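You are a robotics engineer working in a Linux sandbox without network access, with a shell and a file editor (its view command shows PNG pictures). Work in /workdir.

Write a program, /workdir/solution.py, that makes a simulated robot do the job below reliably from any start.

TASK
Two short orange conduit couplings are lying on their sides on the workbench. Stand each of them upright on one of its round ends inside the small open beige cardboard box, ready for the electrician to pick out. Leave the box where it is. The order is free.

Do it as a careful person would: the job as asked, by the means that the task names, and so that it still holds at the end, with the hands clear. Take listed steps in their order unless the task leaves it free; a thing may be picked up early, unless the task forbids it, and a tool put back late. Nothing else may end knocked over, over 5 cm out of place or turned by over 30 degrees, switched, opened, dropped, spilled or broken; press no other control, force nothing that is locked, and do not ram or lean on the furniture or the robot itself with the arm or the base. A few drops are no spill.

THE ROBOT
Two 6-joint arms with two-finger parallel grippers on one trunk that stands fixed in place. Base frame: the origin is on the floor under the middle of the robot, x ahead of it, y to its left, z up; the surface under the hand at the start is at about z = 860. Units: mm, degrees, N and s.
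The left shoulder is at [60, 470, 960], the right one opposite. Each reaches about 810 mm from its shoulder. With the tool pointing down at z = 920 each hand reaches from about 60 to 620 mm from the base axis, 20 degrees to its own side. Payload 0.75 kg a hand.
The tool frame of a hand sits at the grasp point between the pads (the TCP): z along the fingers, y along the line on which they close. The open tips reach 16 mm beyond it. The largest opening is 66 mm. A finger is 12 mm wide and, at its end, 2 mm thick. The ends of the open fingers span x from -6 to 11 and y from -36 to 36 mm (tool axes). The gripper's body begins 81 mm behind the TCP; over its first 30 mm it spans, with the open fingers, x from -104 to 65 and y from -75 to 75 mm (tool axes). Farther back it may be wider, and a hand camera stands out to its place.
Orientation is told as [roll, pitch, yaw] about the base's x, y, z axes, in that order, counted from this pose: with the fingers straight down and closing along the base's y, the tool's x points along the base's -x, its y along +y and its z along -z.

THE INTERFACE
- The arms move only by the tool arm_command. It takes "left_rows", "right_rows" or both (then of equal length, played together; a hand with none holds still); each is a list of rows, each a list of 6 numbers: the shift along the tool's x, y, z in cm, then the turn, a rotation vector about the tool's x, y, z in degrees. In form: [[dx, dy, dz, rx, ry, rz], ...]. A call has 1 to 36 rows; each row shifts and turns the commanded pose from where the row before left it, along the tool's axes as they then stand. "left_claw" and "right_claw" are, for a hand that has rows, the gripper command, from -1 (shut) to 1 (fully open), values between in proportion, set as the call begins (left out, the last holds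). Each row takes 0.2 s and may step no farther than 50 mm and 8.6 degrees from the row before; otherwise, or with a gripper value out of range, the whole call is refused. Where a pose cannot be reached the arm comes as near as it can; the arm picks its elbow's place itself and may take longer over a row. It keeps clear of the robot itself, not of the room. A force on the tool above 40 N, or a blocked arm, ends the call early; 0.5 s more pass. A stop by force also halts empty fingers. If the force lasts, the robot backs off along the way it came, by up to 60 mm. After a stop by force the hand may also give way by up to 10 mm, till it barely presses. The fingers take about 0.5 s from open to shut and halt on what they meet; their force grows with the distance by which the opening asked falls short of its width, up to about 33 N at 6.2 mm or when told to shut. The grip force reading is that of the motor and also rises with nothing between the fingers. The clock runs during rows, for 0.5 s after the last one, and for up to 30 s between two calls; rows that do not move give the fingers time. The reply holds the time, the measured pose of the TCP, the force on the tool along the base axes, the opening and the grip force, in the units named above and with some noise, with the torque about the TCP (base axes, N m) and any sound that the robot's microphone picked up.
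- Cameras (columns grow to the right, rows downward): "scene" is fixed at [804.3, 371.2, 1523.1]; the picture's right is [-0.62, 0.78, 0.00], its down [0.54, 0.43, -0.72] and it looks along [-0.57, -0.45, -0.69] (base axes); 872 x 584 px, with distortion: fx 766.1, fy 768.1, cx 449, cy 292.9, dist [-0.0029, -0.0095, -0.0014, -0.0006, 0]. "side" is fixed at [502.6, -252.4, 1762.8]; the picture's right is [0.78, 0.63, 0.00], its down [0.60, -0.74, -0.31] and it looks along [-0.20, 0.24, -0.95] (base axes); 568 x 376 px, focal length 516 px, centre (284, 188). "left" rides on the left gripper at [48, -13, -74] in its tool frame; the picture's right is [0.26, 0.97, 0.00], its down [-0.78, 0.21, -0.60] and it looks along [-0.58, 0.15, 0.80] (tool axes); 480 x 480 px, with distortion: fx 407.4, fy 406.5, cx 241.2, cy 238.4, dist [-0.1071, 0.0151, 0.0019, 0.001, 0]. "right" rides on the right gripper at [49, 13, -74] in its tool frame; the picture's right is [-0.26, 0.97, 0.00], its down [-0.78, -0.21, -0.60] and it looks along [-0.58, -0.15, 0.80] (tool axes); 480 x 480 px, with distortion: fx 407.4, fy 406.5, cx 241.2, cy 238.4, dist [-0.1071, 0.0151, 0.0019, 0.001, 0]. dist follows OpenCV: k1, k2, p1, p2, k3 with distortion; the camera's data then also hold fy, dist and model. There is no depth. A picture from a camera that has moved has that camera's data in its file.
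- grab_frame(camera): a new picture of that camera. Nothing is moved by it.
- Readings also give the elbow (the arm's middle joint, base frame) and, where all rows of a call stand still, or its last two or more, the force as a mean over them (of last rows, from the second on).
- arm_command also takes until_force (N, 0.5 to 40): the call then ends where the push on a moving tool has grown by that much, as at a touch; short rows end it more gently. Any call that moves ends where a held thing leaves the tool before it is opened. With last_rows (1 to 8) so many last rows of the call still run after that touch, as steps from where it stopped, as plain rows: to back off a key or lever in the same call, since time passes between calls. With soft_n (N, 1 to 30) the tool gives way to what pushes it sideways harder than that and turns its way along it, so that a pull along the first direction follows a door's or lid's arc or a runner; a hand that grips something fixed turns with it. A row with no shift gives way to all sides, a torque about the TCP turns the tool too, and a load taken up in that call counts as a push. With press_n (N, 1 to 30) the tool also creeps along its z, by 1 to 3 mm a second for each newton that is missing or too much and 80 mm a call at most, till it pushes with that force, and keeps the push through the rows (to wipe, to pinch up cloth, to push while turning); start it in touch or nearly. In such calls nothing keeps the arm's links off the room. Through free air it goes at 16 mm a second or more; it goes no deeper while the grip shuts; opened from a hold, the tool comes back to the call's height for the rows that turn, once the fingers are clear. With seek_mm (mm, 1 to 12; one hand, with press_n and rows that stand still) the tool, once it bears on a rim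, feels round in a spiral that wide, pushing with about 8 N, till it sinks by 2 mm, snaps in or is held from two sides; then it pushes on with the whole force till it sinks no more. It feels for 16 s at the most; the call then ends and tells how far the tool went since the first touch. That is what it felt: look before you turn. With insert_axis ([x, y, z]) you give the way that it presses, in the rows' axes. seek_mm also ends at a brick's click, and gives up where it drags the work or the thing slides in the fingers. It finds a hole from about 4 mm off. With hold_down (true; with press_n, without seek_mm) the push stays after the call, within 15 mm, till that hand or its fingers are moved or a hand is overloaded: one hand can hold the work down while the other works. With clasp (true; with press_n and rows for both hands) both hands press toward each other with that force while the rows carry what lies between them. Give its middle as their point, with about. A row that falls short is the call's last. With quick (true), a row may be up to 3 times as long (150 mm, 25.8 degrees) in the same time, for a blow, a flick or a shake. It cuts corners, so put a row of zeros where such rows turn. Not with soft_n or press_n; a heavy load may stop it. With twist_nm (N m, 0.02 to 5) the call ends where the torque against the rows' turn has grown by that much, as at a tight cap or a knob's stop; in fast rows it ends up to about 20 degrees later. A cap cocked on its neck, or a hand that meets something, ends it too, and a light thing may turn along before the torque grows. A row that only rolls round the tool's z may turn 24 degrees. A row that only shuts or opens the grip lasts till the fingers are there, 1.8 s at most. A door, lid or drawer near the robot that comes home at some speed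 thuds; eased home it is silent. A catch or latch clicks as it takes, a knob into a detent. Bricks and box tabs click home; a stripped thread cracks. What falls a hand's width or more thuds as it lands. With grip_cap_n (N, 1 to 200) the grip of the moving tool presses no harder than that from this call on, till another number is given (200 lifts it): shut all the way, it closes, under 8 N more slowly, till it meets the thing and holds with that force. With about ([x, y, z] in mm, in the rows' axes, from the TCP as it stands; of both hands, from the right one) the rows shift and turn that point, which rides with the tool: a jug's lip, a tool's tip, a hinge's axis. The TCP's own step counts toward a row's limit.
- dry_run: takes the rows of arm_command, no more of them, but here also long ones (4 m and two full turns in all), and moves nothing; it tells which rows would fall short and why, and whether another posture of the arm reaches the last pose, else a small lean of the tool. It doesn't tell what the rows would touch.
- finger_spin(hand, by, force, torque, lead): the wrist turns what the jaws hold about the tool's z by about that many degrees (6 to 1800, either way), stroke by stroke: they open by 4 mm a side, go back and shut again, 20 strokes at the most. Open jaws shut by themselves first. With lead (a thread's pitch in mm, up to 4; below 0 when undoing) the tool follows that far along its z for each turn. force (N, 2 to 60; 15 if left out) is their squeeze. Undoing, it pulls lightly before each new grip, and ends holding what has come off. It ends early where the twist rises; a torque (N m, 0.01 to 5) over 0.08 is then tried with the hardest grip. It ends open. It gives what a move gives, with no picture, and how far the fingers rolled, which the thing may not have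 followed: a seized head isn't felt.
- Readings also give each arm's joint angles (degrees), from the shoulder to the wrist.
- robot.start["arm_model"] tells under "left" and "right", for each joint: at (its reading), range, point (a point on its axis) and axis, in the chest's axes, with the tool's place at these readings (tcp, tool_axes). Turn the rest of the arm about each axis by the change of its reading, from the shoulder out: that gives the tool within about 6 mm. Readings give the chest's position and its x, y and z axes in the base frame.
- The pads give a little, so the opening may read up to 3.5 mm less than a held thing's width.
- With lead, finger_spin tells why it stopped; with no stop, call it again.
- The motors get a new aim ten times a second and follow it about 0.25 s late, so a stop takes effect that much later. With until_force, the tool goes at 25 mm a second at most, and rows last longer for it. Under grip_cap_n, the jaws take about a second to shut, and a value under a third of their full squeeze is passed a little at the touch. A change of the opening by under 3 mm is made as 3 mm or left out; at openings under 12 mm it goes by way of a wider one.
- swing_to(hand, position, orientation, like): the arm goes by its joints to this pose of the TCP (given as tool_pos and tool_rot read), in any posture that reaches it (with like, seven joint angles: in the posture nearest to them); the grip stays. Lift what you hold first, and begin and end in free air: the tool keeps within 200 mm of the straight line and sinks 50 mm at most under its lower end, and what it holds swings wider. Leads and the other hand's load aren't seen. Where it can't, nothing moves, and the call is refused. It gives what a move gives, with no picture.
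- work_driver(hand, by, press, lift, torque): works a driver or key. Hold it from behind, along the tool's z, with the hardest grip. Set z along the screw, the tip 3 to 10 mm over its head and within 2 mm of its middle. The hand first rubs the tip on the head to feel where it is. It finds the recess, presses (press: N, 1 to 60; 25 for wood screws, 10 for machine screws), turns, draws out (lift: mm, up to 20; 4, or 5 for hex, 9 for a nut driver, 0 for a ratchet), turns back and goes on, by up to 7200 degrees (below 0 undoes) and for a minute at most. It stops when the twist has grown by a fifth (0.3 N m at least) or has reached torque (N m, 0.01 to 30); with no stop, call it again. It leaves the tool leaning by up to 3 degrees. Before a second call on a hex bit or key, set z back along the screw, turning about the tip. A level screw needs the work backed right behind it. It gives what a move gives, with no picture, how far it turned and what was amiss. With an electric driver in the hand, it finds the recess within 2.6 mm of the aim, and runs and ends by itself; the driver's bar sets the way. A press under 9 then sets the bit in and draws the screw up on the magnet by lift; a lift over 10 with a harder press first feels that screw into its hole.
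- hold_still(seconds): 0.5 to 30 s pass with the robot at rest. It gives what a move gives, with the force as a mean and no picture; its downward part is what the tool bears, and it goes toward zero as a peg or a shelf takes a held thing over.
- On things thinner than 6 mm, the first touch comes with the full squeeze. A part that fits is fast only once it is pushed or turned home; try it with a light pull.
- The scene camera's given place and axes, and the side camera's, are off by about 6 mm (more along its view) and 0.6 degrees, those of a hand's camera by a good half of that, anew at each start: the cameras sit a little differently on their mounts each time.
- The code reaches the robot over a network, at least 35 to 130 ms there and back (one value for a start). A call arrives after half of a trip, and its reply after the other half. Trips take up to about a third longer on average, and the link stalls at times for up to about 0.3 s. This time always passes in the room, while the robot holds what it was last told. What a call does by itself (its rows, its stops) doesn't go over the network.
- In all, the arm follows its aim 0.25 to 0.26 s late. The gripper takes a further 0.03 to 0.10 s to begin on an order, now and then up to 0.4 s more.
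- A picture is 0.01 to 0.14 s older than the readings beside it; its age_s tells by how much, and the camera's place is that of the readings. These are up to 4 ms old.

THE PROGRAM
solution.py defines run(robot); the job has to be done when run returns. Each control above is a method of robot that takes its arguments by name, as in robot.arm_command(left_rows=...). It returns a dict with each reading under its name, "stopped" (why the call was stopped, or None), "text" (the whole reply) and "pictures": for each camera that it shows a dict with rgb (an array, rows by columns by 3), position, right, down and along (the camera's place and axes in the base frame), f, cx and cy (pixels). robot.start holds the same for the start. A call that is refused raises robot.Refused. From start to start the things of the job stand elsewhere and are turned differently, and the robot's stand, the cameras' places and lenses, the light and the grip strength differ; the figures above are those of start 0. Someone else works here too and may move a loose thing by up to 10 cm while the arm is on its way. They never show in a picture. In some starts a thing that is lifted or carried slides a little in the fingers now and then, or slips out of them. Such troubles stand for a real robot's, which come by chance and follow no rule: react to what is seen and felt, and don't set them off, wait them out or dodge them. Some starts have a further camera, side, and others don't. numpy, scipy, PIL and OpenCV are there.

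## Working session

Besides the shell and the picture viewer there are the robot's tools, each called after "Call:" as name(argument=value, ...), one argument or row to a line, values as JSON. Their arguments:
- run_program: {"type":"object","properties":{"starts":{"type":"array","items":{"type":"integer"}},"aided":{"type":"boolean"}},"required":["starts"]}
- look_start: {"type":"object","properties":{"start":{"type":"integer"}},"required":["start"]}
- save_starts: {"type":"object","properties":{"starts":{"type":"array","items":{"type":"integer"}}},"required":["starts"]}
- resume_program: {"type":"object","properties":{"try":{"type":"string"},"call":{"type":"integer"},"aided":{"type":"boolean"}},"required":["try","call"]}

Start 0 reads:
clock: 0.0
left_tool_pos: [273.3, 97.1, 1094.8]
left_tool_rot: [0.8, 0.4, -0.1]
left_contact_force: [-0.3, 0.4, -0.7]
left_torque: [-0.01, 0.03, -0.01]
left_width: 66.0
left_finger_force: 0.0
left_joint angles: [60.2, 15.9, 0.0, 62.2, 0.0, 102.9, 60.1]
left_elbow: [128.9, 349.1, 1232.0]
right_tool_pos: [263.7, -119.5, 1095.6]
right_tool_rot: [-0.6, 0.5, 0.1]
right_contact_force: [0.9, -1.5, 1.0]
right_torque: [-0.09, -0.01, 0.01]
right_width: 66.0
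right_finger_force: 0.0
right_joint angles: [59.7, 10.4, 0.0, 69.9, 0.2, 100.5, 59.7]
right_elbow: [117.1, -372.9, 1244.2]
chest position: [-0.1, -0.0, 959.9]
chest axes: [[1.0, 0.0, 0.0], [0.0, 1.0, 0.0], [0.0, 0.0, 1.0]]
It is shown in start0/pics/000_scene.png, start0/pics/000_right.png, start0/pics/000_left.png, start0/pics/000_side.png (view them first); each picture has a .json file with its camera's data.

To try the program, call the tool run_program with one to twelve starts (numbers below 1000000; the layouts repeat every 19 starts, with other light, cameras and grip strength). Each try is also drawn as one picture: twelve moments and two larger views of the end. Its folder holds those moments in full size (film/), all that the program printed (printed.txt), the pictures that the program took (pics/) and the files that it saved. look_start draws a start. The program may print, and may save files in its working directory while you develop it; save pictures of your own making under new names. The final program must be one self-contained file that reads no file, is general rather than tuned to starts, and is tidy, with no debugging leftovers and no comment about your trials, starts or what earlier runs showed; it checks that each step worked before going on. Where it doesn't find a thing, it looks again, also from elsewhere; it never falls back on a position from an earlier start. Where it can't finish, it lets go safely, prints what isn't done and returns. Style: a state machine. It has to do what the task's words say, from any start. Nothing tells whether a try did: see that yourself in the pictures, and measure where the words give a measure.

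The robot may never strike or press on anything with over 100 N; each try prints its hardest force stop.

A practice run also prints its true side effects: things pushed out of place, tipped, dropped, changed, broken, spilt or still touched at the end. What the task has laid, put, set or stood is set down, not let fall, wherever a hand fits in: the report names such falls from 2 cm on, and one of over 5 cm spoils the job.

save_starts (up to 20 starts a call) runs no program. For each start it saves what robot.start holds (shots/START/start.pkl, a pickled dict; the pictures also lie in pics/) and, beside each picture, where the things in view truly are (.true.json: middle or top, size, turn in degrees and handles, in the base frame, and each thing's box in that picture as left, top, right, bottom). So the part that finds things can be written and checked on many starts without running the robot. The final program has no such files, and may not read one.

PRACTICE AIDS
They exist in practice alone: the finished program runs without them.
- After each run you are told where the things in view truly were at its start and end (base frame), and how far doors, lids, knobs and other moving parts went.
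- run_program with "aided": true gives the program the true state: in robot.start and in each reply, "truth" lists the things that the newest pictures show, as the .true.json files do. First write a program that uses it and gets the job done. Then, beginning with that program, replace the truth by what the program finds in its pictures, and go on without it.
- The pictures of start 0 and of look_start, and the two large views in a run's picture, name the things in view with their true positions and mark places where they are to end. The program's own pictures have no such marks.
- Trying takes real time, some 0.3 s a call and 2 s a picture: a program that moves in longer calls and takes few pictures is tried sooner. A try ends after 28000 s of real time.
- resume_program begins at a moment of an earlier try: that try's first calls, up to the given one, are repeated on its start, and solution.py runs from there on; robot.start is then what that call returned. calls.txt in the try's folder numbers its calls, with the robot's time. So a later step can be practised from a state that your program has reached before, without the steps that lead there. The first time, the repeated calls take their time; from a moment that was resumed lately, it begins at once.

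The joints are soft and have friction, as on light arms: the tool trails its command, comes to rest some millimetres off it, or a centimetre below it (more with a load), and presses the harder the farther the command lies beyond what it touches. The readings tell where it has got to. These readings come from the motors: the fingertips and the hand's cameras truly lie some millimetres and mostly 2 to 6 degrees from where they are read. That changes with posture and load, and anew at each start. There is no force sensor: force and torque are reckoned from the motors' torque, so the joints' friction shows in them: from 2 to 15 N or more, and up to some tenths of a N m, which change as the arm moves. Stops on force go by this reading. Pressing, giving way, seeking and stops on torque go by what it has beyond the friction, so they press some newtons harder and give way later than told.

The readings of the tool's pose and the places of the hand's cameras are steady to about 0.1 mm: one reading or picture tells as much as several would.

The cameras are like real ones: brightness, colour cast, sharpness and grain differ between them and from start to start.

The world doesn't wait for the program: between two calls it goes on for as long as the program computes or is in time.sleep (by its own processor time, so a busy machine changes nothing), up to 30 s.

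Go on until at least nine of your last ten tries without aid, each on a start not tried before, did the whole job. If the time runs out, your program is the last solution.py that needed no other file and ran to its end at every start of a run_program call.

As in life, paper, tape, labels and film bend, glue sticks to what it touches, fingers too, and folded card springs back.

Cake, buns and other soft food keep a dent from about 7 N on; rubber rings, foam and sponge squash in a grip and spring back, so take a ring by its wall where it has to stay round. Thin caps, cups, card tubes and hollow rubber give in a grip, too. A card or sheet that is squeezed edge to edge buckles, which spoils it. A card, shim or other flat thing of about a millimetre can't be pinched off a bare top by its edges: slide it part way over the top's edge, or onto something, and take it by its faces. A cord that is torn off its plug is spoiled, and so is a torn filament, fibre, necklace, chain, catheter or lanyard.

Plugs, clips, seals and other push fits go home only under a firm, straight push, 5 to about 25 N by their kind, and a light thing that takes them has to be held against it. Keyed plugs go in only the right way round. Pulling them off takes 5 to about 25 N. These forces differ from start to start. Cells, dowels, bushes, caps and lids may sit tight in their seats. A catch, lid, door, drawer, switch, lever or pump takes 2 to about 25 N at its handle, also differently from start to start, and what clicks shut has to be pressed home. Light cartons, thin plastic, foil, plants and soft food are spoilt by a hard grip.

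```bash
cd /workdir; ls -laR . | head -50; cat start0/pics/*.json; python3 -c "import cv2, scipy, numpy; print(cv2.__version__, scipy.__version__, numpy.__version__)"; nproc; free -g
```

```text
.:
total 16
drwxr-xr-x  4 agent agent 4096 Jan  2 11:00 .
drwxr-xr-x 22 root  root  4096 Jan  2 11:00 ..
drwxr-xr-x  2 agent agent 4096 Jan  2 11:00 pics
drwxr-xr-x  3 agent agent 4096 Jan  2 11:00 start0

./pics:
total 8
drwxr-xr-x 2 agent agent 4096 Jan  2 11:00 .
drwxr-xr-x 4 agent agent 4096 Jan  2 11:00 ..

./start0:
total 12
drwxr-xr-x 3 agent agent 4096 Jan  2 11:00 .
drwxr-xr-x 4 agent agent 4096 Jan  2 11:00 ..
drwxr-xr-x 2 agent agent 4096 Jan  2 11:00 pics

./start0/pics:
total 1640
drwxr-xr-x 2 agent agent   4096 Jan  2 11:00 .
drwxr-xr-x 3 agent agent   4096 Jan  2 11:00 ..
-rw-r--r-- 1 agent agent    271 Jan  1  1970 000_left.json
-rw-r--r-- 1 agent agent 301942 Jan  1  1970 000_left.png
-rw-r--r-- 1 agent agent    273 Jan  1  1970 000_right.json
-rw-r--r-- 1 agent agent 285506 Jan  1  1970 000_right.png
-rw-r--r-- 1 agent agent    275 Jan  1  1970 000_scene.json
-rw-r--r-- 1 agent agent 785655 Jan  1  1970 000_scene.png
-rw-r--r-- 1 agent agent    195 Jan  1  1970 000_side.json
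-rw-r--r-- 1 agent agent 275524 Jan  1  1970 000_side.png
{"position": [225.6, 83.4, 1169.4], "right": [-0.2544, 0.967, 0.0149], "down": [0.7803, 0.1962, 0.5939], "along": [0.5713, 0.1627, -0.8044], "f": 407.4, "cx": 241.2, "cy": 238.4, "fy": 406.5, "dist": [-0.1071, 0.0151, 0.0019, 0.001, 0], "model": "radial", "age_s": 0.048}{"position": [215.8, -104.9, 1169.5], "right": [0.2554, 0.9668, -0.0124], "down": [0.781, -0.1987, 0.5921], "along": [0.5699, -0.161, -0.8058], "f": 407.4, "cx": 241.2, "cy": 238.4, "fy": 406.5, "dist": [-0.1071, 0.0151, 0.0019, 0.001, 0], "model": "radial", "age_s": 0.05}{"position": [804.3, 371.2, 1523.1], "right": [-0.6208, 0.7839, 0.0], "down": [0.5429, 0.43, -0.7214], "along": [-0.5655, -0.4479, -0.6925], "f": 766.1, "cx": 449.0, "cy": 292.9, "fy": 768.1, "dist": [-0.0029, -0.0095, -0.0014, -0.0006, 0], "model": "radial", "age_s": 0.119}{"position": [502.6, -252.4, 1762.8], "right": [0.7771, 0.6294, 0.0], "down": [0.598, -0.7384, -0.3118], "along": [-0.1963, 0.2423, -0.9501], "f": 516.5, "cx": 284.0, "cy": 188.0, "age_s": 0.121}4.12.0 1.16.1 2.3.5
2
               total        used        free      shared  buff/cache   available
Mem:               3           0           3           0           0           3
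Swap:              0           0           0
```

View /workdir/start0/pics/000_scene.png

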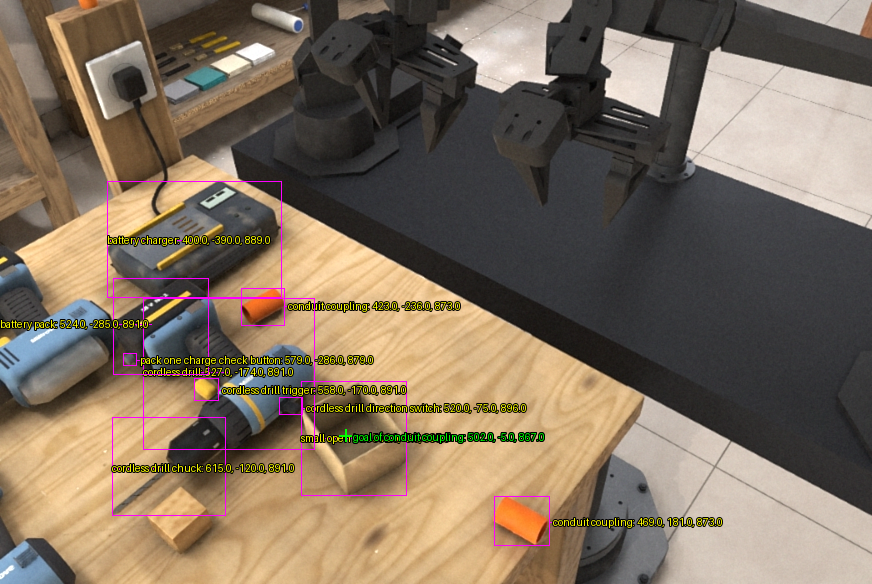

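View /workdir/start0/pics/000_right.png

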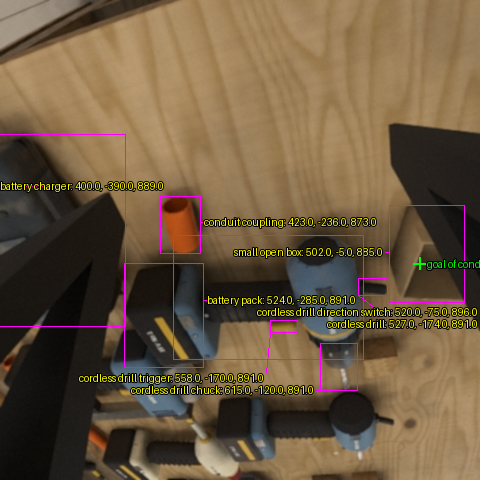

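View /workdir/start0/pics/000_left.png

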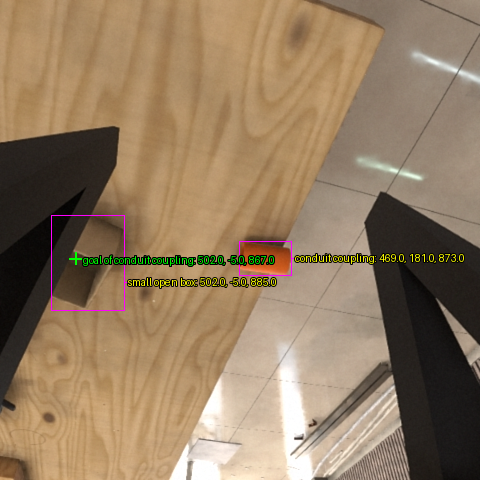

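View /workdir/start0/pics/000_side.png

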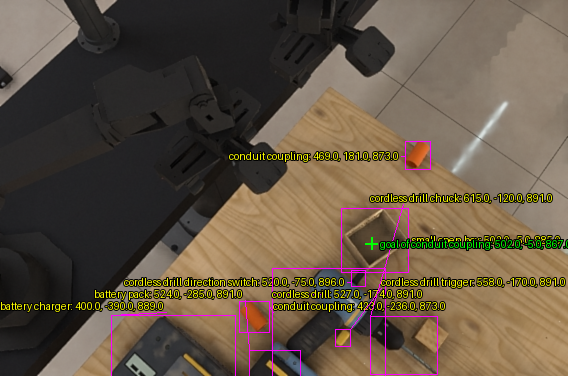

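Call:
save_starts(
  starts=[0,1,2,3,4,5,6,7,8,9,10,11,12,13,14,15,16,17,18],
)

```text
shots/0: start.pkl, pics/000_scene.true.json, pics/000_right.true.json, pics/000_left.true.json, pics/000_side.true.json
shots/1: start.pkl, pics/000_scene.true.json, pics/000_right.true.json, pics/000_left.true.json, pics/000_side.true.json
shots/2: start.pkl, pics/000_scene.true.json, pics/000_right.true.json, pics/000_left.true.json, pics/000_side.true.json
shots/3: start.pkl, pics/000_scene.true.json, pics/000_right.true.json, pics/000_left.true.json, pics/000_side.true.json
shots/4: start.pkl, pics/000_scene.true.json, pics/000_right.true.json, pics/000_left.true.json, pics/000_side.true.json
shots/5: start.pkl, pics/000_scene.true.json, pics/000_right.true.json, pics/000_left.true.json, pics/000_side.true.json
shots/6: start.pkl, pics/000_scene.true.json, pics/000_right.true.json, pics/000_left.true.json, pics/000_side.true.json
shots/7: start.pkl, pics/000_scene.true.json, pics/000_right.true.json, pics/000_left.true.json, pics/000_side.true.json
shots/8: start.pkl, pics/000_scene.true.json, pics/000_right.true.json, pics/000_left.true.json, pics/000_side.true.json
shots/9: start.pkl, pics/000_scene.true.json, pics/000_right.true.json, pics/000_left.true.json, pics/000_side.true.json
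shots/10: start.pkl, pics/000_scene.true.json, pics/000_right.true.json, pics/000_left.true.json, pics/000_side.true.json
shots/11: start.pkl, pics/000_scene.true.json, pics/000_right.true.json, pics/000_left.true.json, pics/000_side.true.json
shots/12: start.pkl, pics/000_scene.true.json, pics/000_right.true.json, pics/000_left.true.json, pics/000_side.true.json
shots/13: start.pkl, pics/000_scene.true.json, pics/000_right.true.json, pics/000_left.true.json, pics/000_side.true.json
shots/14: start.pkl, pics/000_scene.true.json, pics/000_right.true.json, pics/000_left.true.json, pics/000_side.true.json
shots/15: start.pkl, pics/000_scene.true.json, pics/000_right.true.json, pics/000_left.true.json, pics/000_side.true.json
shots/16: start.pkl, pics/000_scene.true.json, pics/000_right.true.json, pics/000_left.true.json, pics/000_side.true.json
shots/17: start.pkl, pics/000_scene.true.json, pics/000_right.true.json, pics/000_left.true.json, pics/000_side.true.json
shots/18: start.pkl, pics/000_scene.true.json, pics/000_right.true.json, pics/000_left.true.json, pics/000_side.true.json
```

```bash
cd /workdir; ls shots/0/pics shots/1/pics; cat shots/0/pics/000_scene.true.json; echo; python3 -c "
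import pickle, pprint
d=pickle.load(open('shots/0/start.pkl','rb'))
for k,v in d.items():
    if k=='pictures':
        for c,p in v.items(): print(c,{a:(b if a!='rgb' else b.shape) for a,b in p.items()})
    else: print(k); pprint.pprint(v,width=200,compact=True)
"
```

```text
shots/0/pics:
000_left.json
000_left.png
000_left.true.json
000_right.json
000_right.png
000_right.true.json
000_scene.json
000_scene.png
000_scene.true.json
000_side.json
000_side.png
000_side.true.json

shots/1/pics:
000_left.json
000_left.png
000_left.true.json
000_right.json
000_right.png
000_right.true.json
000_scene.json
000_scene.png
000_scene.true.json
000_side.json
000_side.png
000_side.true.json
{"time_s": 0.0, "things": [{"name": "conduit coupling", "centre": [423.0, -236.0, 873.0], "size": [45.0, 26.0, 26.0], "yaw": -9.0, "tilt": 0, "foot_top_z": [860.0, 886.0], "box": [241, 288, 284, 325]}, {"name": "small open box", "centre": [502.0, -5.0, 885.0], "size": [85.0, 70.0, 50.0], "yaw": -106.0, "tilt": 0, "foot_top_z": [860.0, 910.0], "box": [301, 381, 406, 495]}, {"name": "conduit coupling", "centre": [469.0, 181.0, 873.0], "size": [45.0, 26.0, 26.0], "yaw": 95.0, "tilt": 0, "foot_top_z": [860.0, 886.0], "box": [494, 496, 549, 545]}, {"name": "cordless drill direction switch", "centre": [520.0, -75.0, 896.0], "handles": [[520.0, -69.0, 898.0]], "moves": "turns", "axis": [-1.0, 0.0, 0.0], "pivot": [520.0, -89.0, 891.0], "now": 0.0, "shut_open": [0.0, 40.0], "box": [279, 397, 302, 414]}, {"name": "cordless drill", "centre": [527.0, -174.0, 891.0], "size": [125.0, 62.0, 171.0], "yaw": 0.0, "tilt": 90, "foot_top_z": [860.0, 922.0], "box": [143, 298, 314, 449]}, {"name": "cordless drill trigger", "centre": [558.0, -170.0, 891.0], "handles": [[565.0, -170.0, 891.0]], "moves": "slides", "axis":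 [-1.0, 0.0, 0.0], "now": -0.0, "shut_open": [0.0, 7.0], "box": [194, 378, 218, 400]}, {"name": "battery pack", "centre": [524.0, -285.0, 891.0], "size": [100.0, 62.0, 50.0], "yaw": 0.0, "tilt": 90, "foot_top_z": [860.0, 922.0], "box": [113, 278, 208, 374]}, {"name": "battery charger", "centre": [400.0, -390.0, 889.0], "size": [190.0, 120.0, 59.0], "yaw": -180.0, "tilt": 0, "foot_top_z": [860.0, 919.0], "box": [107, 181, 281, 297]}, {"name": "cordless drill chuck", "centre": [615.0, -120.0, 891.0], "moves": "turns", "axis": [1.0, 0.0, 0.0], "pivot": [591.0, -120.0, 891.0], "now": 0.0, "shut_open": [0.0, 360.0], "box": [112, 417, 225, 515]}, {"name": "pack one charge check button", "centre": [579.0, -286.0, 879.0], "handles": [[583.0, -286.0, 879.0]], "moves": "slides", "axis": [-1.0, 0.0, 0.0], "now": -0.0, "shut_open": [0.0, 4.0], "box": [123, 353, 136, 365]}]}
stopped
None
text
('clock: 0.0\n'
 'left_tool_pos: [273.3, 97.1, 1094.8]\n'
 'left_tool_rot: [0.8, 0.4, -0.1]\n'
 'left_contact_force: [-0.3, 0.4, -0.7]\n'
 'left_torque: [-0.01, 0.03, -0.01]\n'
 'left_width: 66.0\n'
 'left_finger_force: 0.0\n'
 'left_joint angles: [60.2, 15.9, 0.0, 62.2, 0.0, 102.9, 60.1]\n'
 'left_elbow: [128.9, 349.1, 1232.0]\n'
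 'right_tool_pos: [263.7, -119.5, 1095.6]\n'
 'right_tool_rot: [-0.6, 0.5, 0.1]\n'
 'right_contact_force: [0.9, -1.5, 1.0]\n'
 'right_torque: [-0.09, -0.01, 0.01]\n'
 'right_width: 66.0\n'
 'right_finger_force: 0.0\n'
 'right_joint angles: [59.7, 10.4, 0.0, 69.9, 0.2, 100.5, 59.7]\n'
 'right_elbow: [117.1, -372.9, 1244.2]\n'
 'chest position: [-0.1, -0.0, 959.9]\n'
 'chest axes: [[1.0, 0.0, 0.0], [0.0, 1.0, 0.0], [0.0, 0.0, 1.0]]')
clock
0.0
left_tool_pos
[273.3, 97.1, 1094.8]
left_tool_rot
[0.8, 0.4, -0.1]
left_contact_force
[-0.3, 0.4, -0.7]
left_torque
[-0.01, 0.03, -0.01]
left_width
66.0
left_finger_force
0.0
left_joint angles
[60.2, 15.9, 0.0, 62.2, 0.0, 102.9, 60.1]
left_elbow
[128.9, 349.1, 1232.0]
right_tool_pos
[263.7, -119.5, 1095.6]
right_tool_rot
[-0.6, 0.5, 0.1]
right_contact_force
[0.9, -1.5, 1.0]
right_torque
[-0.09, -0.01, 0.01]
right_width
66.0
right_finger_force
0.0
right_joint angles
[59.7, 10.4, 0.0, 69.9, 0.2, 100.5, 59.7]
right_elbow
[117.1, -372.9, 1244.2]
chest position
[-0.1, -0.0, 959.9]
chest axes
[[1.0, 0.0, 0.0], [0.0, 1.0, 0.0], [0.0, 0.0, 1.0]]
scene {'position': array([ 804.3,  371.2, 1523.1]), 'right': array([-0.6208,  0.7839,  0.    ]), 'down': array([ 0.5429,  0.43  , -0.7214]), 'along': array([-0.5655, -0.4479, -0.6925]), 'f': 766.1, 'cx': 449.0, 'cy': 292.9, 'fy': 768.1, 'dist': array([-0.0029, -0.0095, -0.0014, -0.0006,  0.    ]), 'model': 'radial', 'age_s': 0.119, 'rgb': (584, 872, 3)}
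right {'position': array([ 215.8, -104.9, 1169.5]), 'right': array([ 0.2554,  0.9668, -0.0124]), 'down': array([ 0.781 , -0.1987,  0.5921]), 'along': array([ 0.5699, -0.161 , -0.8058]), 'f': 407.4, 'cx': 241.2, 'cy': 238.4, 'fy': 406.5, 'dist': array([-0.1071,  0.0151,  0.0019,  0.001 ,  0.    ]), 'model': 'radial', 'age_s': 0.05, 'rgb': (480, 480, 3)}
left {'position': array([ 225.6,   83.4, 1169.4]), 'right': array([-0.2544,  0.967 ,  0.0149]), 'down': array([0.7803, 0.1962, 0.5939]), 'along': array([ 0.5713,  0.1627, -0.8044]), 'f': 407.4, 'cx': 241.2, 'cy': 238.4, 'fy': 406.5, 'dist': array([-0.1071,  0.0151,  0.0019,  0.001 ,  0.    ]), 'model': 'radial', 'age_s': 0.048, 'rgb': (480, 480, 3)}
side {'position': array([ 502.6, -252.4, 1762.8]), 'right': array([0.7771, 0.6294, 0.    ]), 'down': array([ 0.598 , -0.7384, -0.3118]), 'along': array([-0.1963,  0.2423, -0.9501]), 'f': 516.5, 'cx': 284.0, 'cy': 188.0, 'age_s': 0.121, 'rgb': (376, 568, 3)}
arm_model
{'left': {'at': [60.22, 15.87, 0.0, 62.17, 0.02, 102.91, 60.11],
          'axis': [[0.0, 0.0, -1.0], [0.8679, 0.4967, 0.0], [0.0, 0.0, 0.0], [0.8679, 0.4967, 0.0], [-0.486, 0.8491, -0.2072], [0.8679, 0.4967, -0.0004], [0.0086, -0.0142, 0.9999]],
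          'point': [[60.0, 470.0, -48.1], [60.0, 470.0, 0.0], [60.0, 470.0, 0.0], [129.2, 349.1, 272.3], [226.4, 179.3, 313.7], [275.0, 94.4, 334.4], [274.1, 95.9, 229.7]],
          'range': [[-175.0, 175.0], [-104.0, 70.0], [0.0, 0.0], [2.0, 178.0], [-175.0, 175.0], [-105.0, 126.0], [-175.0, 175.0]],
          'slides': [False, False, False, False, False, False, False],
          'tcp': [273.3, 97.2, 134.7],
          'tool_axes': [[-1.0, 0.0011, 0.0078], [0.0012, 0.9999, 0.0142], [-0.0078, 0.0142, -0.9999]]},
 'right': {'at': [59.73, 10.36, 0.0, 69.89, 0.2, 100.54, 59.67],
           'axis': [[0.0, 0.0, 1.0], [-0.8637, 0.504, 0.0], [0.0, 0.0, 0.0], [-0.8637, 0.504, 0.0], [0.4967, 0.8512, 0.1695], [-0.864, 0.5035, 0.0035], [-0.0098, -0.01, -0.9999]],
           'point': [[60.0, -470.0, -48.0], [60.0, -470.0, 0.0], [60.0, -470.0, 0.0], [116.7, -372.8, 284.4], [216.1, -202.6, 318.3], [265.7, -117.5, 335.2], [264.7, -118.5, 230.5]],
           'range': [[-175.0, 175.0], [-104.0, 70.0], [0.0, 0.0], [2.0, 178.0], [-175.0, 175.0], [-105.0, 126.0], [-175.0, 175.0]],
           'slides': [False, False, False, False, False, False, False],
           'tcp': [263.8, -119.5, 135.5],
           'tool_axes': [[-1.0, -0.0009, 0.0091], [-0.001, 1.0, -0.01], [-0.009, -0.01, -0.9999]]}}
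```

```bash
cd /workdir; cat > t1.py <<'E'
import pickle, json, cv2, numpy as np
for s in range(19):
    d=pickle.load(open(f'shots/{s}/start.pkl','rb'))
    th={}
    for c in d['pictures']:
        for t in json.load(open(f'shots/{s}/pics/000_{c}.true.json'))['things']:
            th[(t['name'],tuple(t['centre']))]=t
    print(s, list(d['pictures']), d['left_tool_pos'], d['right_tool_pos'], d['pictures']['scene']['position'], d['pictures']['scene']['rgb'].shape, d['chest position'])
    for k,t in th.items():
        if 'coupling' in k[0] or 'box' in k[0]: print('    ',t['name'],t['centre'],t['size'],t['yaw'],t['tilt'],t['foot_top_z'])
    print('      other', [(k[0],k[1]) for k,t in th.items() if 'size' in t and not('coupling' in k[0] or 'box' in k[0])])
ims=[cv2.resize(cv2.imread(f'shots/{s}/pics/000_scene.png'),(654,438)) for s in range(19)]
for s,i in enumerate(ims): cv2.putText(i,str(s),(10,30),0,1,(0,255,0),2)
ims.append(ims[0]*0)
ims+= [ims[-1]]*4
for k in range(4):
    g=ims[k*6:k*6+6]
    cv2.imwrite(f'pics/m{k}.png',np.vstack([np.hstack(g[0:2]),np.hstack(g[2:4]),np.hstack(g[4:6])]))
E
python3 t1.py
```

```text
0 ['scene', 'right', 'left', 'side'] [273.3, 97.1, 1094.8] [263.7, -119.5, 1095.6] [ 804.3  371.2 1523.1] (584, 872, 3) [-0.1, -0.0, 959.9]
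     conduit coupling [423.0, -236.0, 873.0] [45.0, 26.0, 26.0] -9.0 0 [860.0, 886.0]
     small open box [502.0, -5.0, 885.0] [85.0, 70.0, 50.0] -106.0 0 [860.0, 910.0]
     conduit coupling [469.0, 181.0, 873.0] [45.0, 26.0, 26.0] 95.0 0 [860.0, 886.0]
      other [('cordless drill', (527.0, -174.0, 891.0)), ('battery pack', (524.0, -285.0, 891.0)), ('battery charger', (400.0, -390.0, 889.0))]
1 ['scene', 'right', 'left', 'side'] [313.0, 166.3, 1096.0] [315.4, -162.6, 1096.0] [ 819.9  425.4 1552.4] (584, 872, 3) [-0.1, 0.0, 960.1]
     conduit coupling [470.0, -98.0, 873.0] [45.0, 26.0, 26.0] 105.0 0 [860.0, 886.0]
     small open box [436.0, 14.0, 885.0] [85.0, 70.0, 50.0] 60.0 0 [860.0, 910.0]
     conduit coupling [628.0, 116.0, 873.0] [45.0, 26.0, 26.0] 150.0 0 [860.0, 886.0]
      other [('battery charger', (500.0, -340.0, 889.0)), ('cordless drill', (627.0, -124.0, 891.0)), ('battery pack', (624.0, -235.0, 891.0)), ('battery charger plug', (425.0, -538.0, 1020.0))]
2 ['scene', 'right', 'left', 'side'] [264.3, 119.7, 1095.3] [330.5, -715.8, 1082.5] [ 725.4 -851.6 1707.9] (584, 872, 3) [-0.1, 0.1, 959.9]
     conduit coupling [602.0, -209.0, 873.0] [45.0, 26.0, 26.0] 45.0 0 [860.0, 886.0]
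     small open box [532.0, 61.0, 885.0] [85.0, 70.0, 50.0] 164.0 0 [860.0, 910.0]
     conduit coupling [656.0, 166.0, 873.0] [45.0, 26.0, 26.0] 51.0 0 [860.0, 886.0]
      other []
3 ['scene', 'right', 'left', 'side'] [259.5, 130.9, 1135.3] [258.8, -131.1, 1096.3] [ 837.6 -401.4 1452.8] (584, 872, 3) [-0.2, -0.1, 960.2]
     conduit coupling [329.0, -170.0, 873.0] [45.0, 26.0, 26.0] 9.0 0 [860.0, 886.0]
     small open box [515.0, 28.0, 885.0] [85.0, 70.0, 50.0] 99.0 0 [860.0, 910.0]
     conduit coupling [501.0, 170.0, 873.0] [45.0, 26.0, 26.0] -79.0 0 [860.0, 886.0]
      other [('cordless drill', (577.0, -174.0, 891.0)), ('battery charger', (450.0, -390.0, 889.0)), ('battery pack', (574.0, -285.0, 891.0))]
4 ['scene', 'right', 'left', 'side'] [264.7, 119.5, 1096.1] [272.8, -98.5, 1120.9] [ 689.8  352.2 1632.8] (584, 872, 3) [-0.0, -0.1, 960.1]
     conduit coupling [468.0, 7.0, 873.0] [45.0, 26.0, 26.0] -130.0 0 [860.0, 886.0]
     small open box [353.0, 48.0, 885.0] [85.0, 70.0, 50.0] -62.0 0 [860.0, 910.0]
     conduit coupling [578.0, 43.0, 873.0] [45.0, 26.0, 26.0] -65.0 0 [860.0, 886.0]
      other [('cordless drill', (527.0, -174.0, 891.0)), ('battery pack', (524.0, -285.0, 891.0)), ('battery charger', (400.0, -390.0, 889.0))]
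5 ['scene', 'right', 'left', 'side'] [299.8, 189.1, 1096.0] [266.0, -115.5, 1095.4] [ 628.7 -285.4 1646.9] (584, 872, 3) [0.2, 0.1, 960.2]
     conduit coupling [377.0, -86.0, 873.0] [45.0, 26.0, 26.0] -89.0 0 [860.0, 886.0]
     small open box [380.0, 36.0, 885.0] [85.0, 70.0, 50.0] -160.0 0 [860.0, 910.0]
     conduit coupling [500.0, 153.0, 873.0] [45.0, 26.0, 26.0] -105.0 0 [860.0, 886.0]
      other [('cordless drill', (527.0, -174.0, 891.0)), ('battery charger', (400.0, -390.0, 889.0)), ('battery pack', (524.0, -285.0, 891.0))]
6 ['scene', 'right', 'left', 'side'] [312.0, 167.6, 1096.3] [271.1, -104.0, 1095.0] [ 623.3  562.7 1608.5] (584, 872, 3) [-0.1, 0.1, 960.1]
     conduit coupling [318.0, -122.0, 873.0] [45.0, 26.0, 26.0] 146.0 0 [860.0, 886.0]
     small open box [327.0, 40.0, 885.0] [85.0, 70.0, 50.0] 155.0 0 [860.0, 910.0]
     conduit coupling [675.0, 92.0, 873.0] [45.0, 26.0, 26.0] 70.0 0 [860.0, 886.0]
      other [('cordless drill', (527.0, -224.0, 891.0)), ('battery pack', (524.0, -335.0, 891.0)), ('battery charger', (400.0, -440.0, 889.0))]
7 ['scene', 'right', 'left', 'side'] [362.5, 326.3, 1096.7] [288.8, -26.6, 1094.3] [ 717.7 -261.8 1665.8] (584, 872, 3) [0.0, -0.0, 960.0]
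     conduit coupling [374.0, -56.0, 873.0] [45.0, 26.0, 26.0] -84.0 0 [860.0, 886.0]
     small open box [500.0, 194.0, 885.0] [85.0, 70.0, 50.0] -173.0 0 [860.0, 910.0]
     conduit coupling [608.0, 226.0, 873.0] [45.0, 26.0, 26.0] 124.0 0 [860.0, 886.0]
      other [('cordless drill', (577.0, -124.0, 891.0)), ('battery pack', (574.0, -235.0, 891.0)), ('battery charger', (450.0, -340.0, 889.0))]
8 ['scene', 'right', 'left', 'side'] [300.5, 470.3, 1157.7] [281.1, -310.4, 1175.4] [ 787.7 -483.8 1586.4] (584, 872, 3) [0.1, 0.0, 960.1]
     conduit coupling [404.0, -325.0, 873.0] [45.0, 26.0, 26.0] -4.0 0 [860.0, 886.0]
     small open box [329.0, -160.0, 885.0] [85.0, 70.0, 50.0] 130.0 0 [860.0, 910.0]
     conduit coupling [553.0, -47.0, 873.0] [45.0, 26.0, 26.0] 57.0 0 [860.0, 886.0]
      other [('battery charger', (400.0, -440.0, 889.0)), ('battery pack', (524.0, -335.0, 891.0)), ('cordless drill', (527.0, -224.0, 891.0))]
9 ['scene', 'right', 'left', 'side'] [270.9, 104.6, 1095.4] [274.3, -94.4, 1095.4] [ 871.9 -149.6 1557.4] (584, 872, 3) [-0.0, -0.1, 959.9]
     conduit coupling [288.0, -123.0, 873.0] [45.0, 26.0, 26.0] 113.0 0 [860.0, 886.0]
     small open box [349.0, 69.0, 885.0] [85.0, 70.0, 50.0] 10.0 0 [860.0, 910.0]
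     conduit coupling [549.0, 24.0, 873.0] [45.0, 26.0, 26.0] -7.0 0 [860.0, 886.0]
      other [('cordless drill', (527.0, -124.0, 891.0)), ('battery charger', (400.0, -340.0, 889.0)), ('battery pack', (524.0, -235.0, 891.0)), ('battery charger plug', (325.0, -538.0, 1020.0))]
10 ['scene', 'right', 'left', 'side'] [269.8, 108.3, 1096.1] [270.0, -106.7, 1095.5] [ 421.1  529.5 1590.9] (584, 872, 3) [0.1, 0.1, 959.9]
     conduit coupling [284.0, -138.0, 873.0] [45.0, 26.0, 26.0] -90.0 0 [860.0, 886.0]
     small open box [346.0, -10.0, 885.0] [85.0, 70.0, 50.0] 95.0 0 [860.0, 910.0]
     conduit coupling [462.0, 133.0, 873.0] [45.0, 26.0, 26.0] 128.0 0 [860.0, 886.0]
      other [('cordless drill', (527.0, -224.0, 891.0)), ('battery pack', (524.0, -335.0, 891.0)), ('battery charger', (400.0, -440.0, 889.0))]
11 ['scene', 'right', 'left', 'side'] [267.2, 114.4, 1117.3] [273.7, -97.3, 1095.3] [ 672.  -360.1 1642.3] (584, 872, 3) [-0.1, 0.0, 959.9]
     conduit coupling [395.0, -196.0, 873.0] [45.0, 26.0, 26.0] 30.0 0 [860.0, 886.0]
     small open box [531.0, 1.0, 885.0] [85.0, 70.0, 50.0] -58.0 0 [860.0, 910.0]
     conduit coupling [485.0, 155.0, 873.0] [45.0, 26.0, 26.0] 54.0 0 [860.0, 886.0]
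      other [('cordless drill', (577.0, -174.0, 891.0)), ('battery charger', (450.0, -390.0, 889.0)), ('battery pack', (574.0, -285.0, 891.0))]
12 ['scene', 'right', 'left', 'side'] [356.8, 269.3, 1096.7] [303.9, -558.8, 1095.5] [ 984.8 -657.9 1568.9] (584, 872, 3) [-0.0, 0.1, 960.2]
     conduit coupling [602.0, 52.0, 873.0] [45.0, 26.0, 26.0] 98.0 0 [860.0, 886.0]
     small open box [429.0, 198.0, 885.0] [85.0, 70.0, 50.0] 115.0 0 [860.0, 910.0]
     conduit coupling [591.0, 237.0, 873.0] [45.0, 26.0, 26.0] 158.0 0 [860.0, 886.0]
      other [('battery charger plug', (425.0, -538.0, 1020.0)), ('battery charger', (500.0, -340.0, 889.0))]
13 ['scene', 'right', 'left', 'side'] [321.0, 269.2, 1096.2] [300.6, -470.0, 1157.7] [ 943.8 -137.8 1699. ] (584, 872, 3) [-0.1, 0.1, 960.1]
     conduit coupling [485.0, 73.0, 873.0] [45.0, 26.0, 26.0] -177.0 0 [860.0, 886.0]
     small open box [363.0, 135.0, 885.0] [85.0, 70.0, 50.0] -90.0 0 [860.0, 910.0]
     conduit coupling [505.0, 230.0, 873.0] [45.0, 26.0, 26.0] -133.0 0 [860.0, 886.0]
      other [('battery charger plug', (375.0, -538.0, 1020.0)), ('battery charger', (450.0, -340.0, 889.0))]
14 ['scene', 'right', 'left', 'side'] [266.3, 115.9, 1094.9] [269.4, -107.2, 1094.9] [ 823.8 -164.9 1601.8] (584, 872, 3) [0.0, -0.1, 960.0]
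     conduit coupling [383.0, -112.0, 873.0] [45.0, 26.0, 26.0] -37.0 0 [860.0, 886.0]
     small open box [425.0, -18.0, 885.0] [85.0, 70.0, 50.0] -168.0 0 [860.0, 910.0]
     conduit coupling [516.0, 157.0, 873.0] [45.0, 26.0, 26.0] -153.0 0 [860.0, 886.0]
      other [('battery charger', (500.0, -340.0, 889.0)), ('cordless drill', (627.0, -124.0, 891.0)), ('battery pack', (624.0, -235.0, 891.0))]
15 ['scene', 'right', 'left', 'side'] [307.9, 176.9, 1096.2] [284.9, -55.7, 1095.5] [ 840.5 -458.2 1947. ] (584, 872, 3) [0.0, 0.1, 960.0]
     conduit coupling [423.0, -62.0, 873.0] [45.0, 26.0, 26.0] -76.0 0 [860.0, 886.0]
     small open box [380.0, 158.0, 885.0] [85.0, 70.0, 50.0] 108.0 0 [860.0, 910.0]
     conduit coupling [584.0, 182.0, 873.0] [45.0, 26.0, 26.0] 133.0 0 [860.0, 886.0]
      other [('cordless drill', (577.0, -124.0, 891.0)), ('battery charger', (450.0, -340.0, 889.0)), ('battery pack', (574.0, -235.0, 891.0)), ('glue block', (690.0, 100.0, 875.0))]
16 ['scene', 'right', 'left', 'side'] [265.3, 118.8, 1096.0] [271.4, -103.1, 1095.5] [ 967.6   90.7 1458.8] (584, 872, 3) [-0.2, -0.1, 960.1]
     conduit coupling [329.0, -82.0, 873.0] [45.0, 26.0, 26.0] -25.0 0 [860.0, 886.0]
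     small open box [433.0, 87.0, 885.0] [85.0, 70.0, 50.0] 130.0 0 [860.0, 910.0]
     conduit coupling [566.0, -19.0, 873.0] [45.0, 26.0, 26.0] 164.0 0 [860.0, 886.0]
      other [('cordless drill', (527.0, -224.0, 891.0)), ('battery pack', (524.0, -335.0, 891.0)), ('battery charger', (400.0, -440.0, 889.0))]
17 ['scene', 'right', 'left', 'side'] [340.8, 242.5, 1096.2] [284.7, -59.9, 1095.3] [1120.3  -99.  1488. ] (584, 872, 3) [-0.0, 0.2, 959.9]
     conduit coupling [338.0, -79.0, 873.0] [45.0, 26.0, 26.0] -96.0 0 [860.0, 886.0]
     small open box [446.0, 110.0, 885.0] [85.0, 70.0, 50.0] 69.0 0 [860.0, 910.0]
     conduit coupling [710.0, 203.0, 873.0] [45.0, 26.0, 26.0] 142.0 0 [860.0, 886.0]
      other [('cordless drill', (577.0, -124.0, 891.0)), ('battery charger', (450.0, -340.0, 889.0)), ('battery pack', (574.0, -235.0, 891.0))]
18 ['scene', 'right', 'left', 'side'] [264.3, 119.6, 1096.2] [275.8, -90.8, 1095.5] [ 923.4  423.2 1964.8] (584, 872, 3) [0.3, -0.1, 959.9]
     conduit coupling [388.0, -39.0, 873.0] [45.0, 26.0, 26.0] 138.0 0 [860.0, 886.0]
     small open box [500.0, 34.0, 885.0] [85.0, 70.0, 50.0] 177.0 0 [860.0, 910.0]
     conduit coupling [640.0, 89.0, 873.0] [45.0, 26.0, 26.0] -38.0 0 [860.0, 886.0]
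      other [('cordless drill', (627.0, -224.0, 891.0))]
```

View /workdir/pics/m0.png

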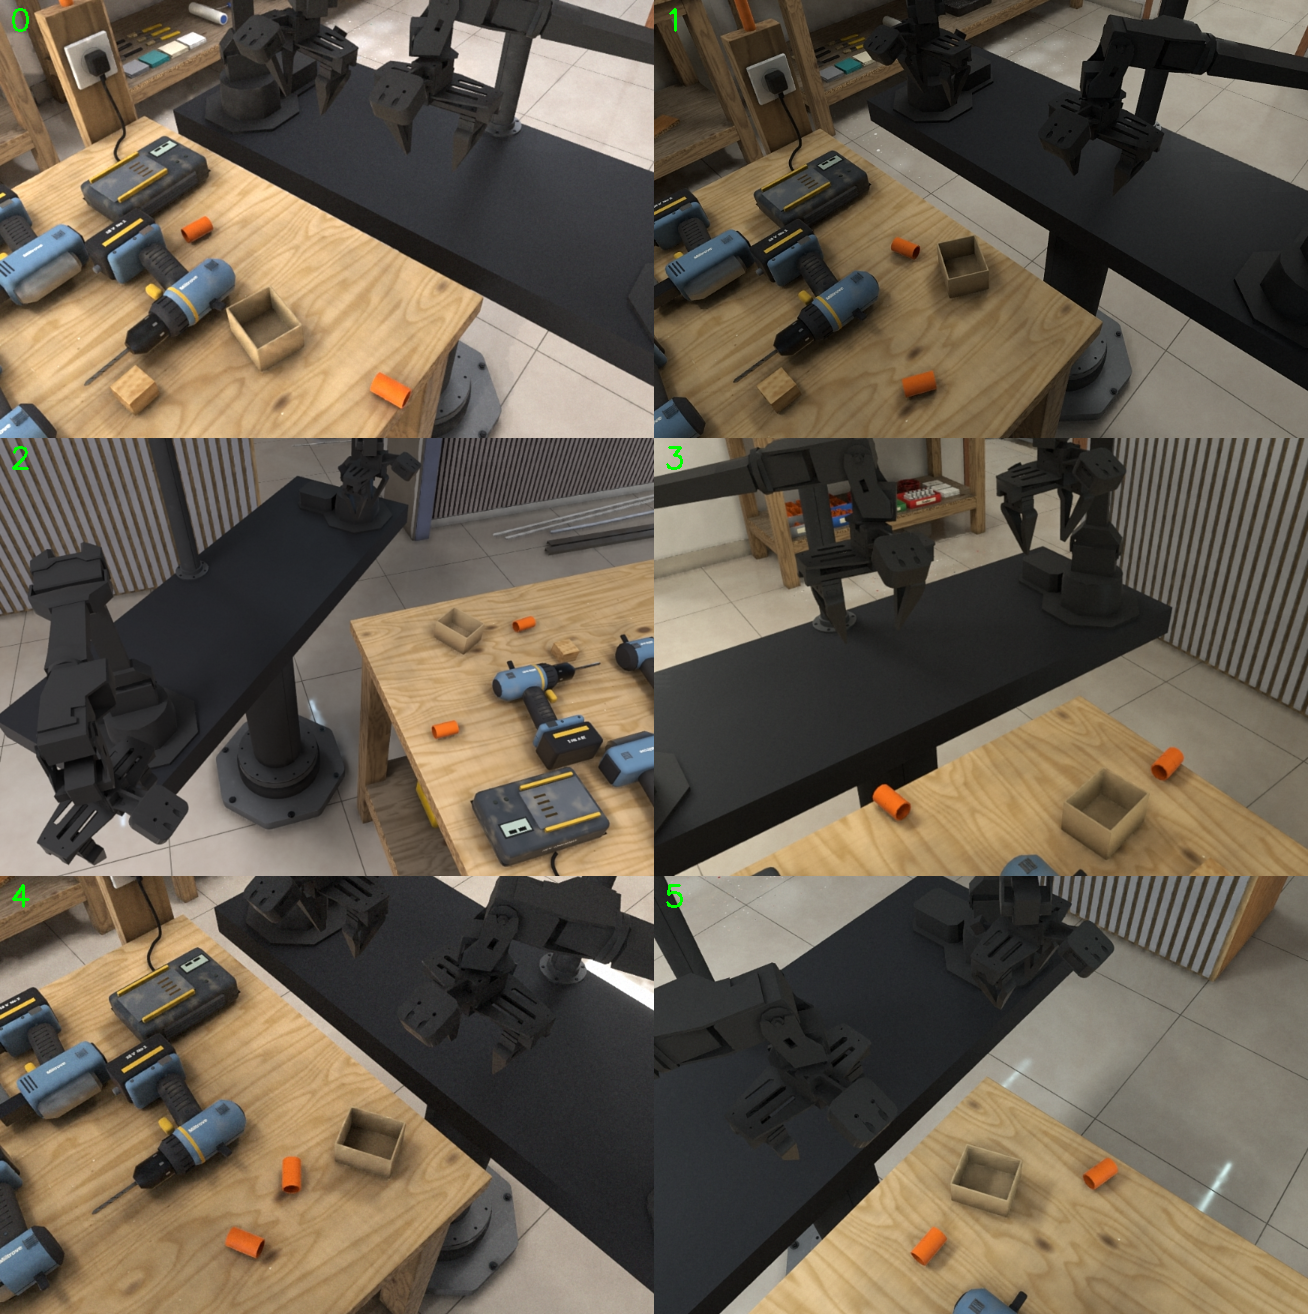

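View /workdir/pics/m1.png

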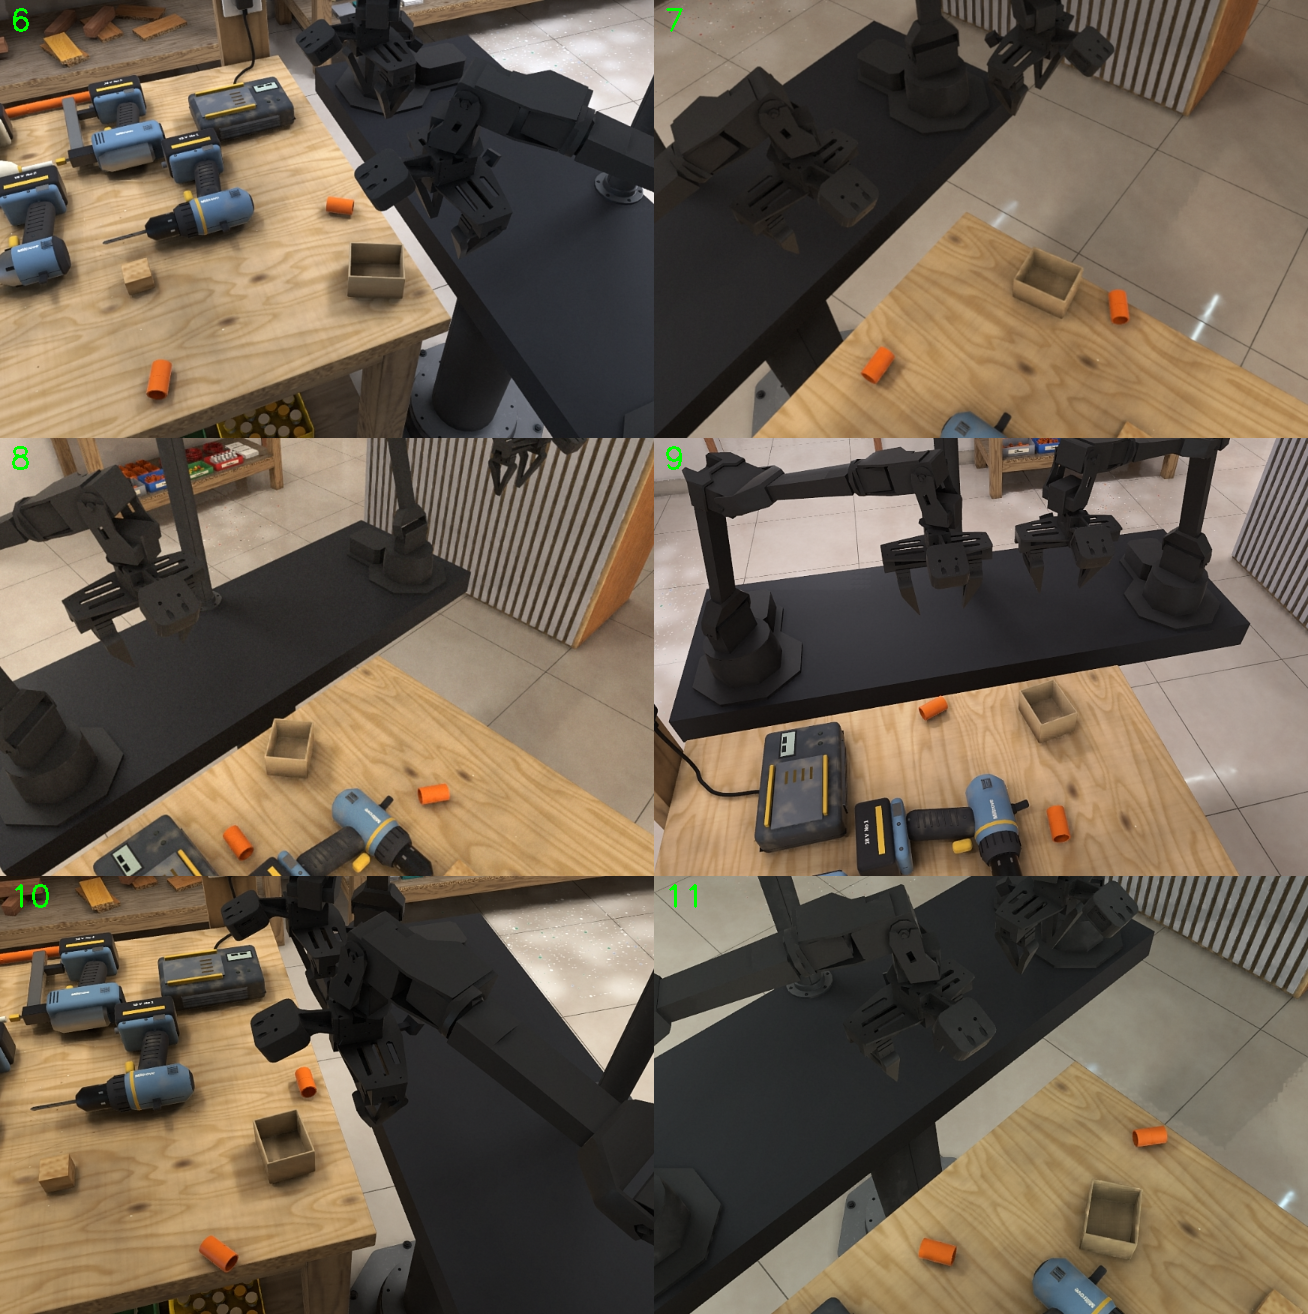

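View /workdir/pics/m2.png

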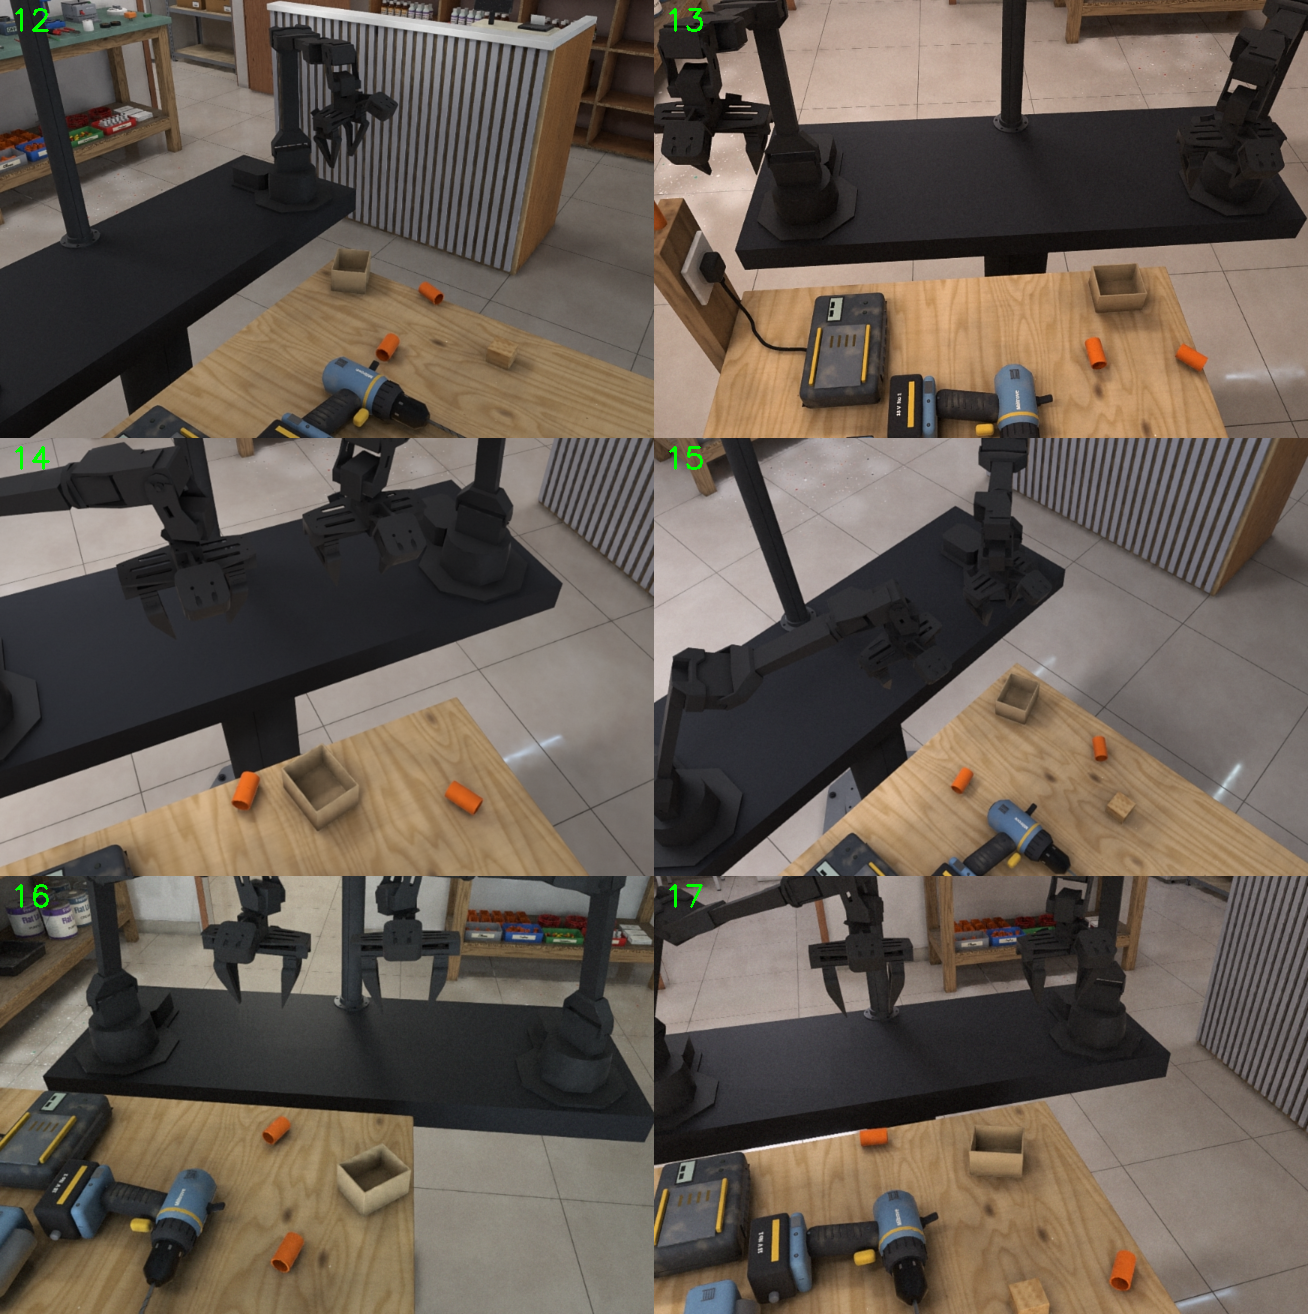

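```bash
cd /workdir; cat > t2.py <<'E'
import pickle, json, cv2, numpy as np
def crop(s,c,x0,y0,w,h,k):
    im=cv2.imread(f'shots/{s}/pics/000_{c}.png')[y0:y0+h,x0:x0+w]
    im=(255*(im/255.)**0.5).astype(np.uint8)
    return cv2.resize(im,None,fx=k,fy=k,interpolation=cv2.INTER_CUBIC)
a=crop(10,'scene',320,90,300,260,2.2); b=crop(16,'scene',250,0,300,260,2.2); c=crop(2,'scene',0,324,300,260,2.2); d=crop(6,'scene',440,90,300,260,2.2)
cv2.imwrite('pics/g.png',np.vstack([np.hstack([a,b]),np.hstack([c,d])]))
E
python3 t2.py
```

```text
(no output)
```

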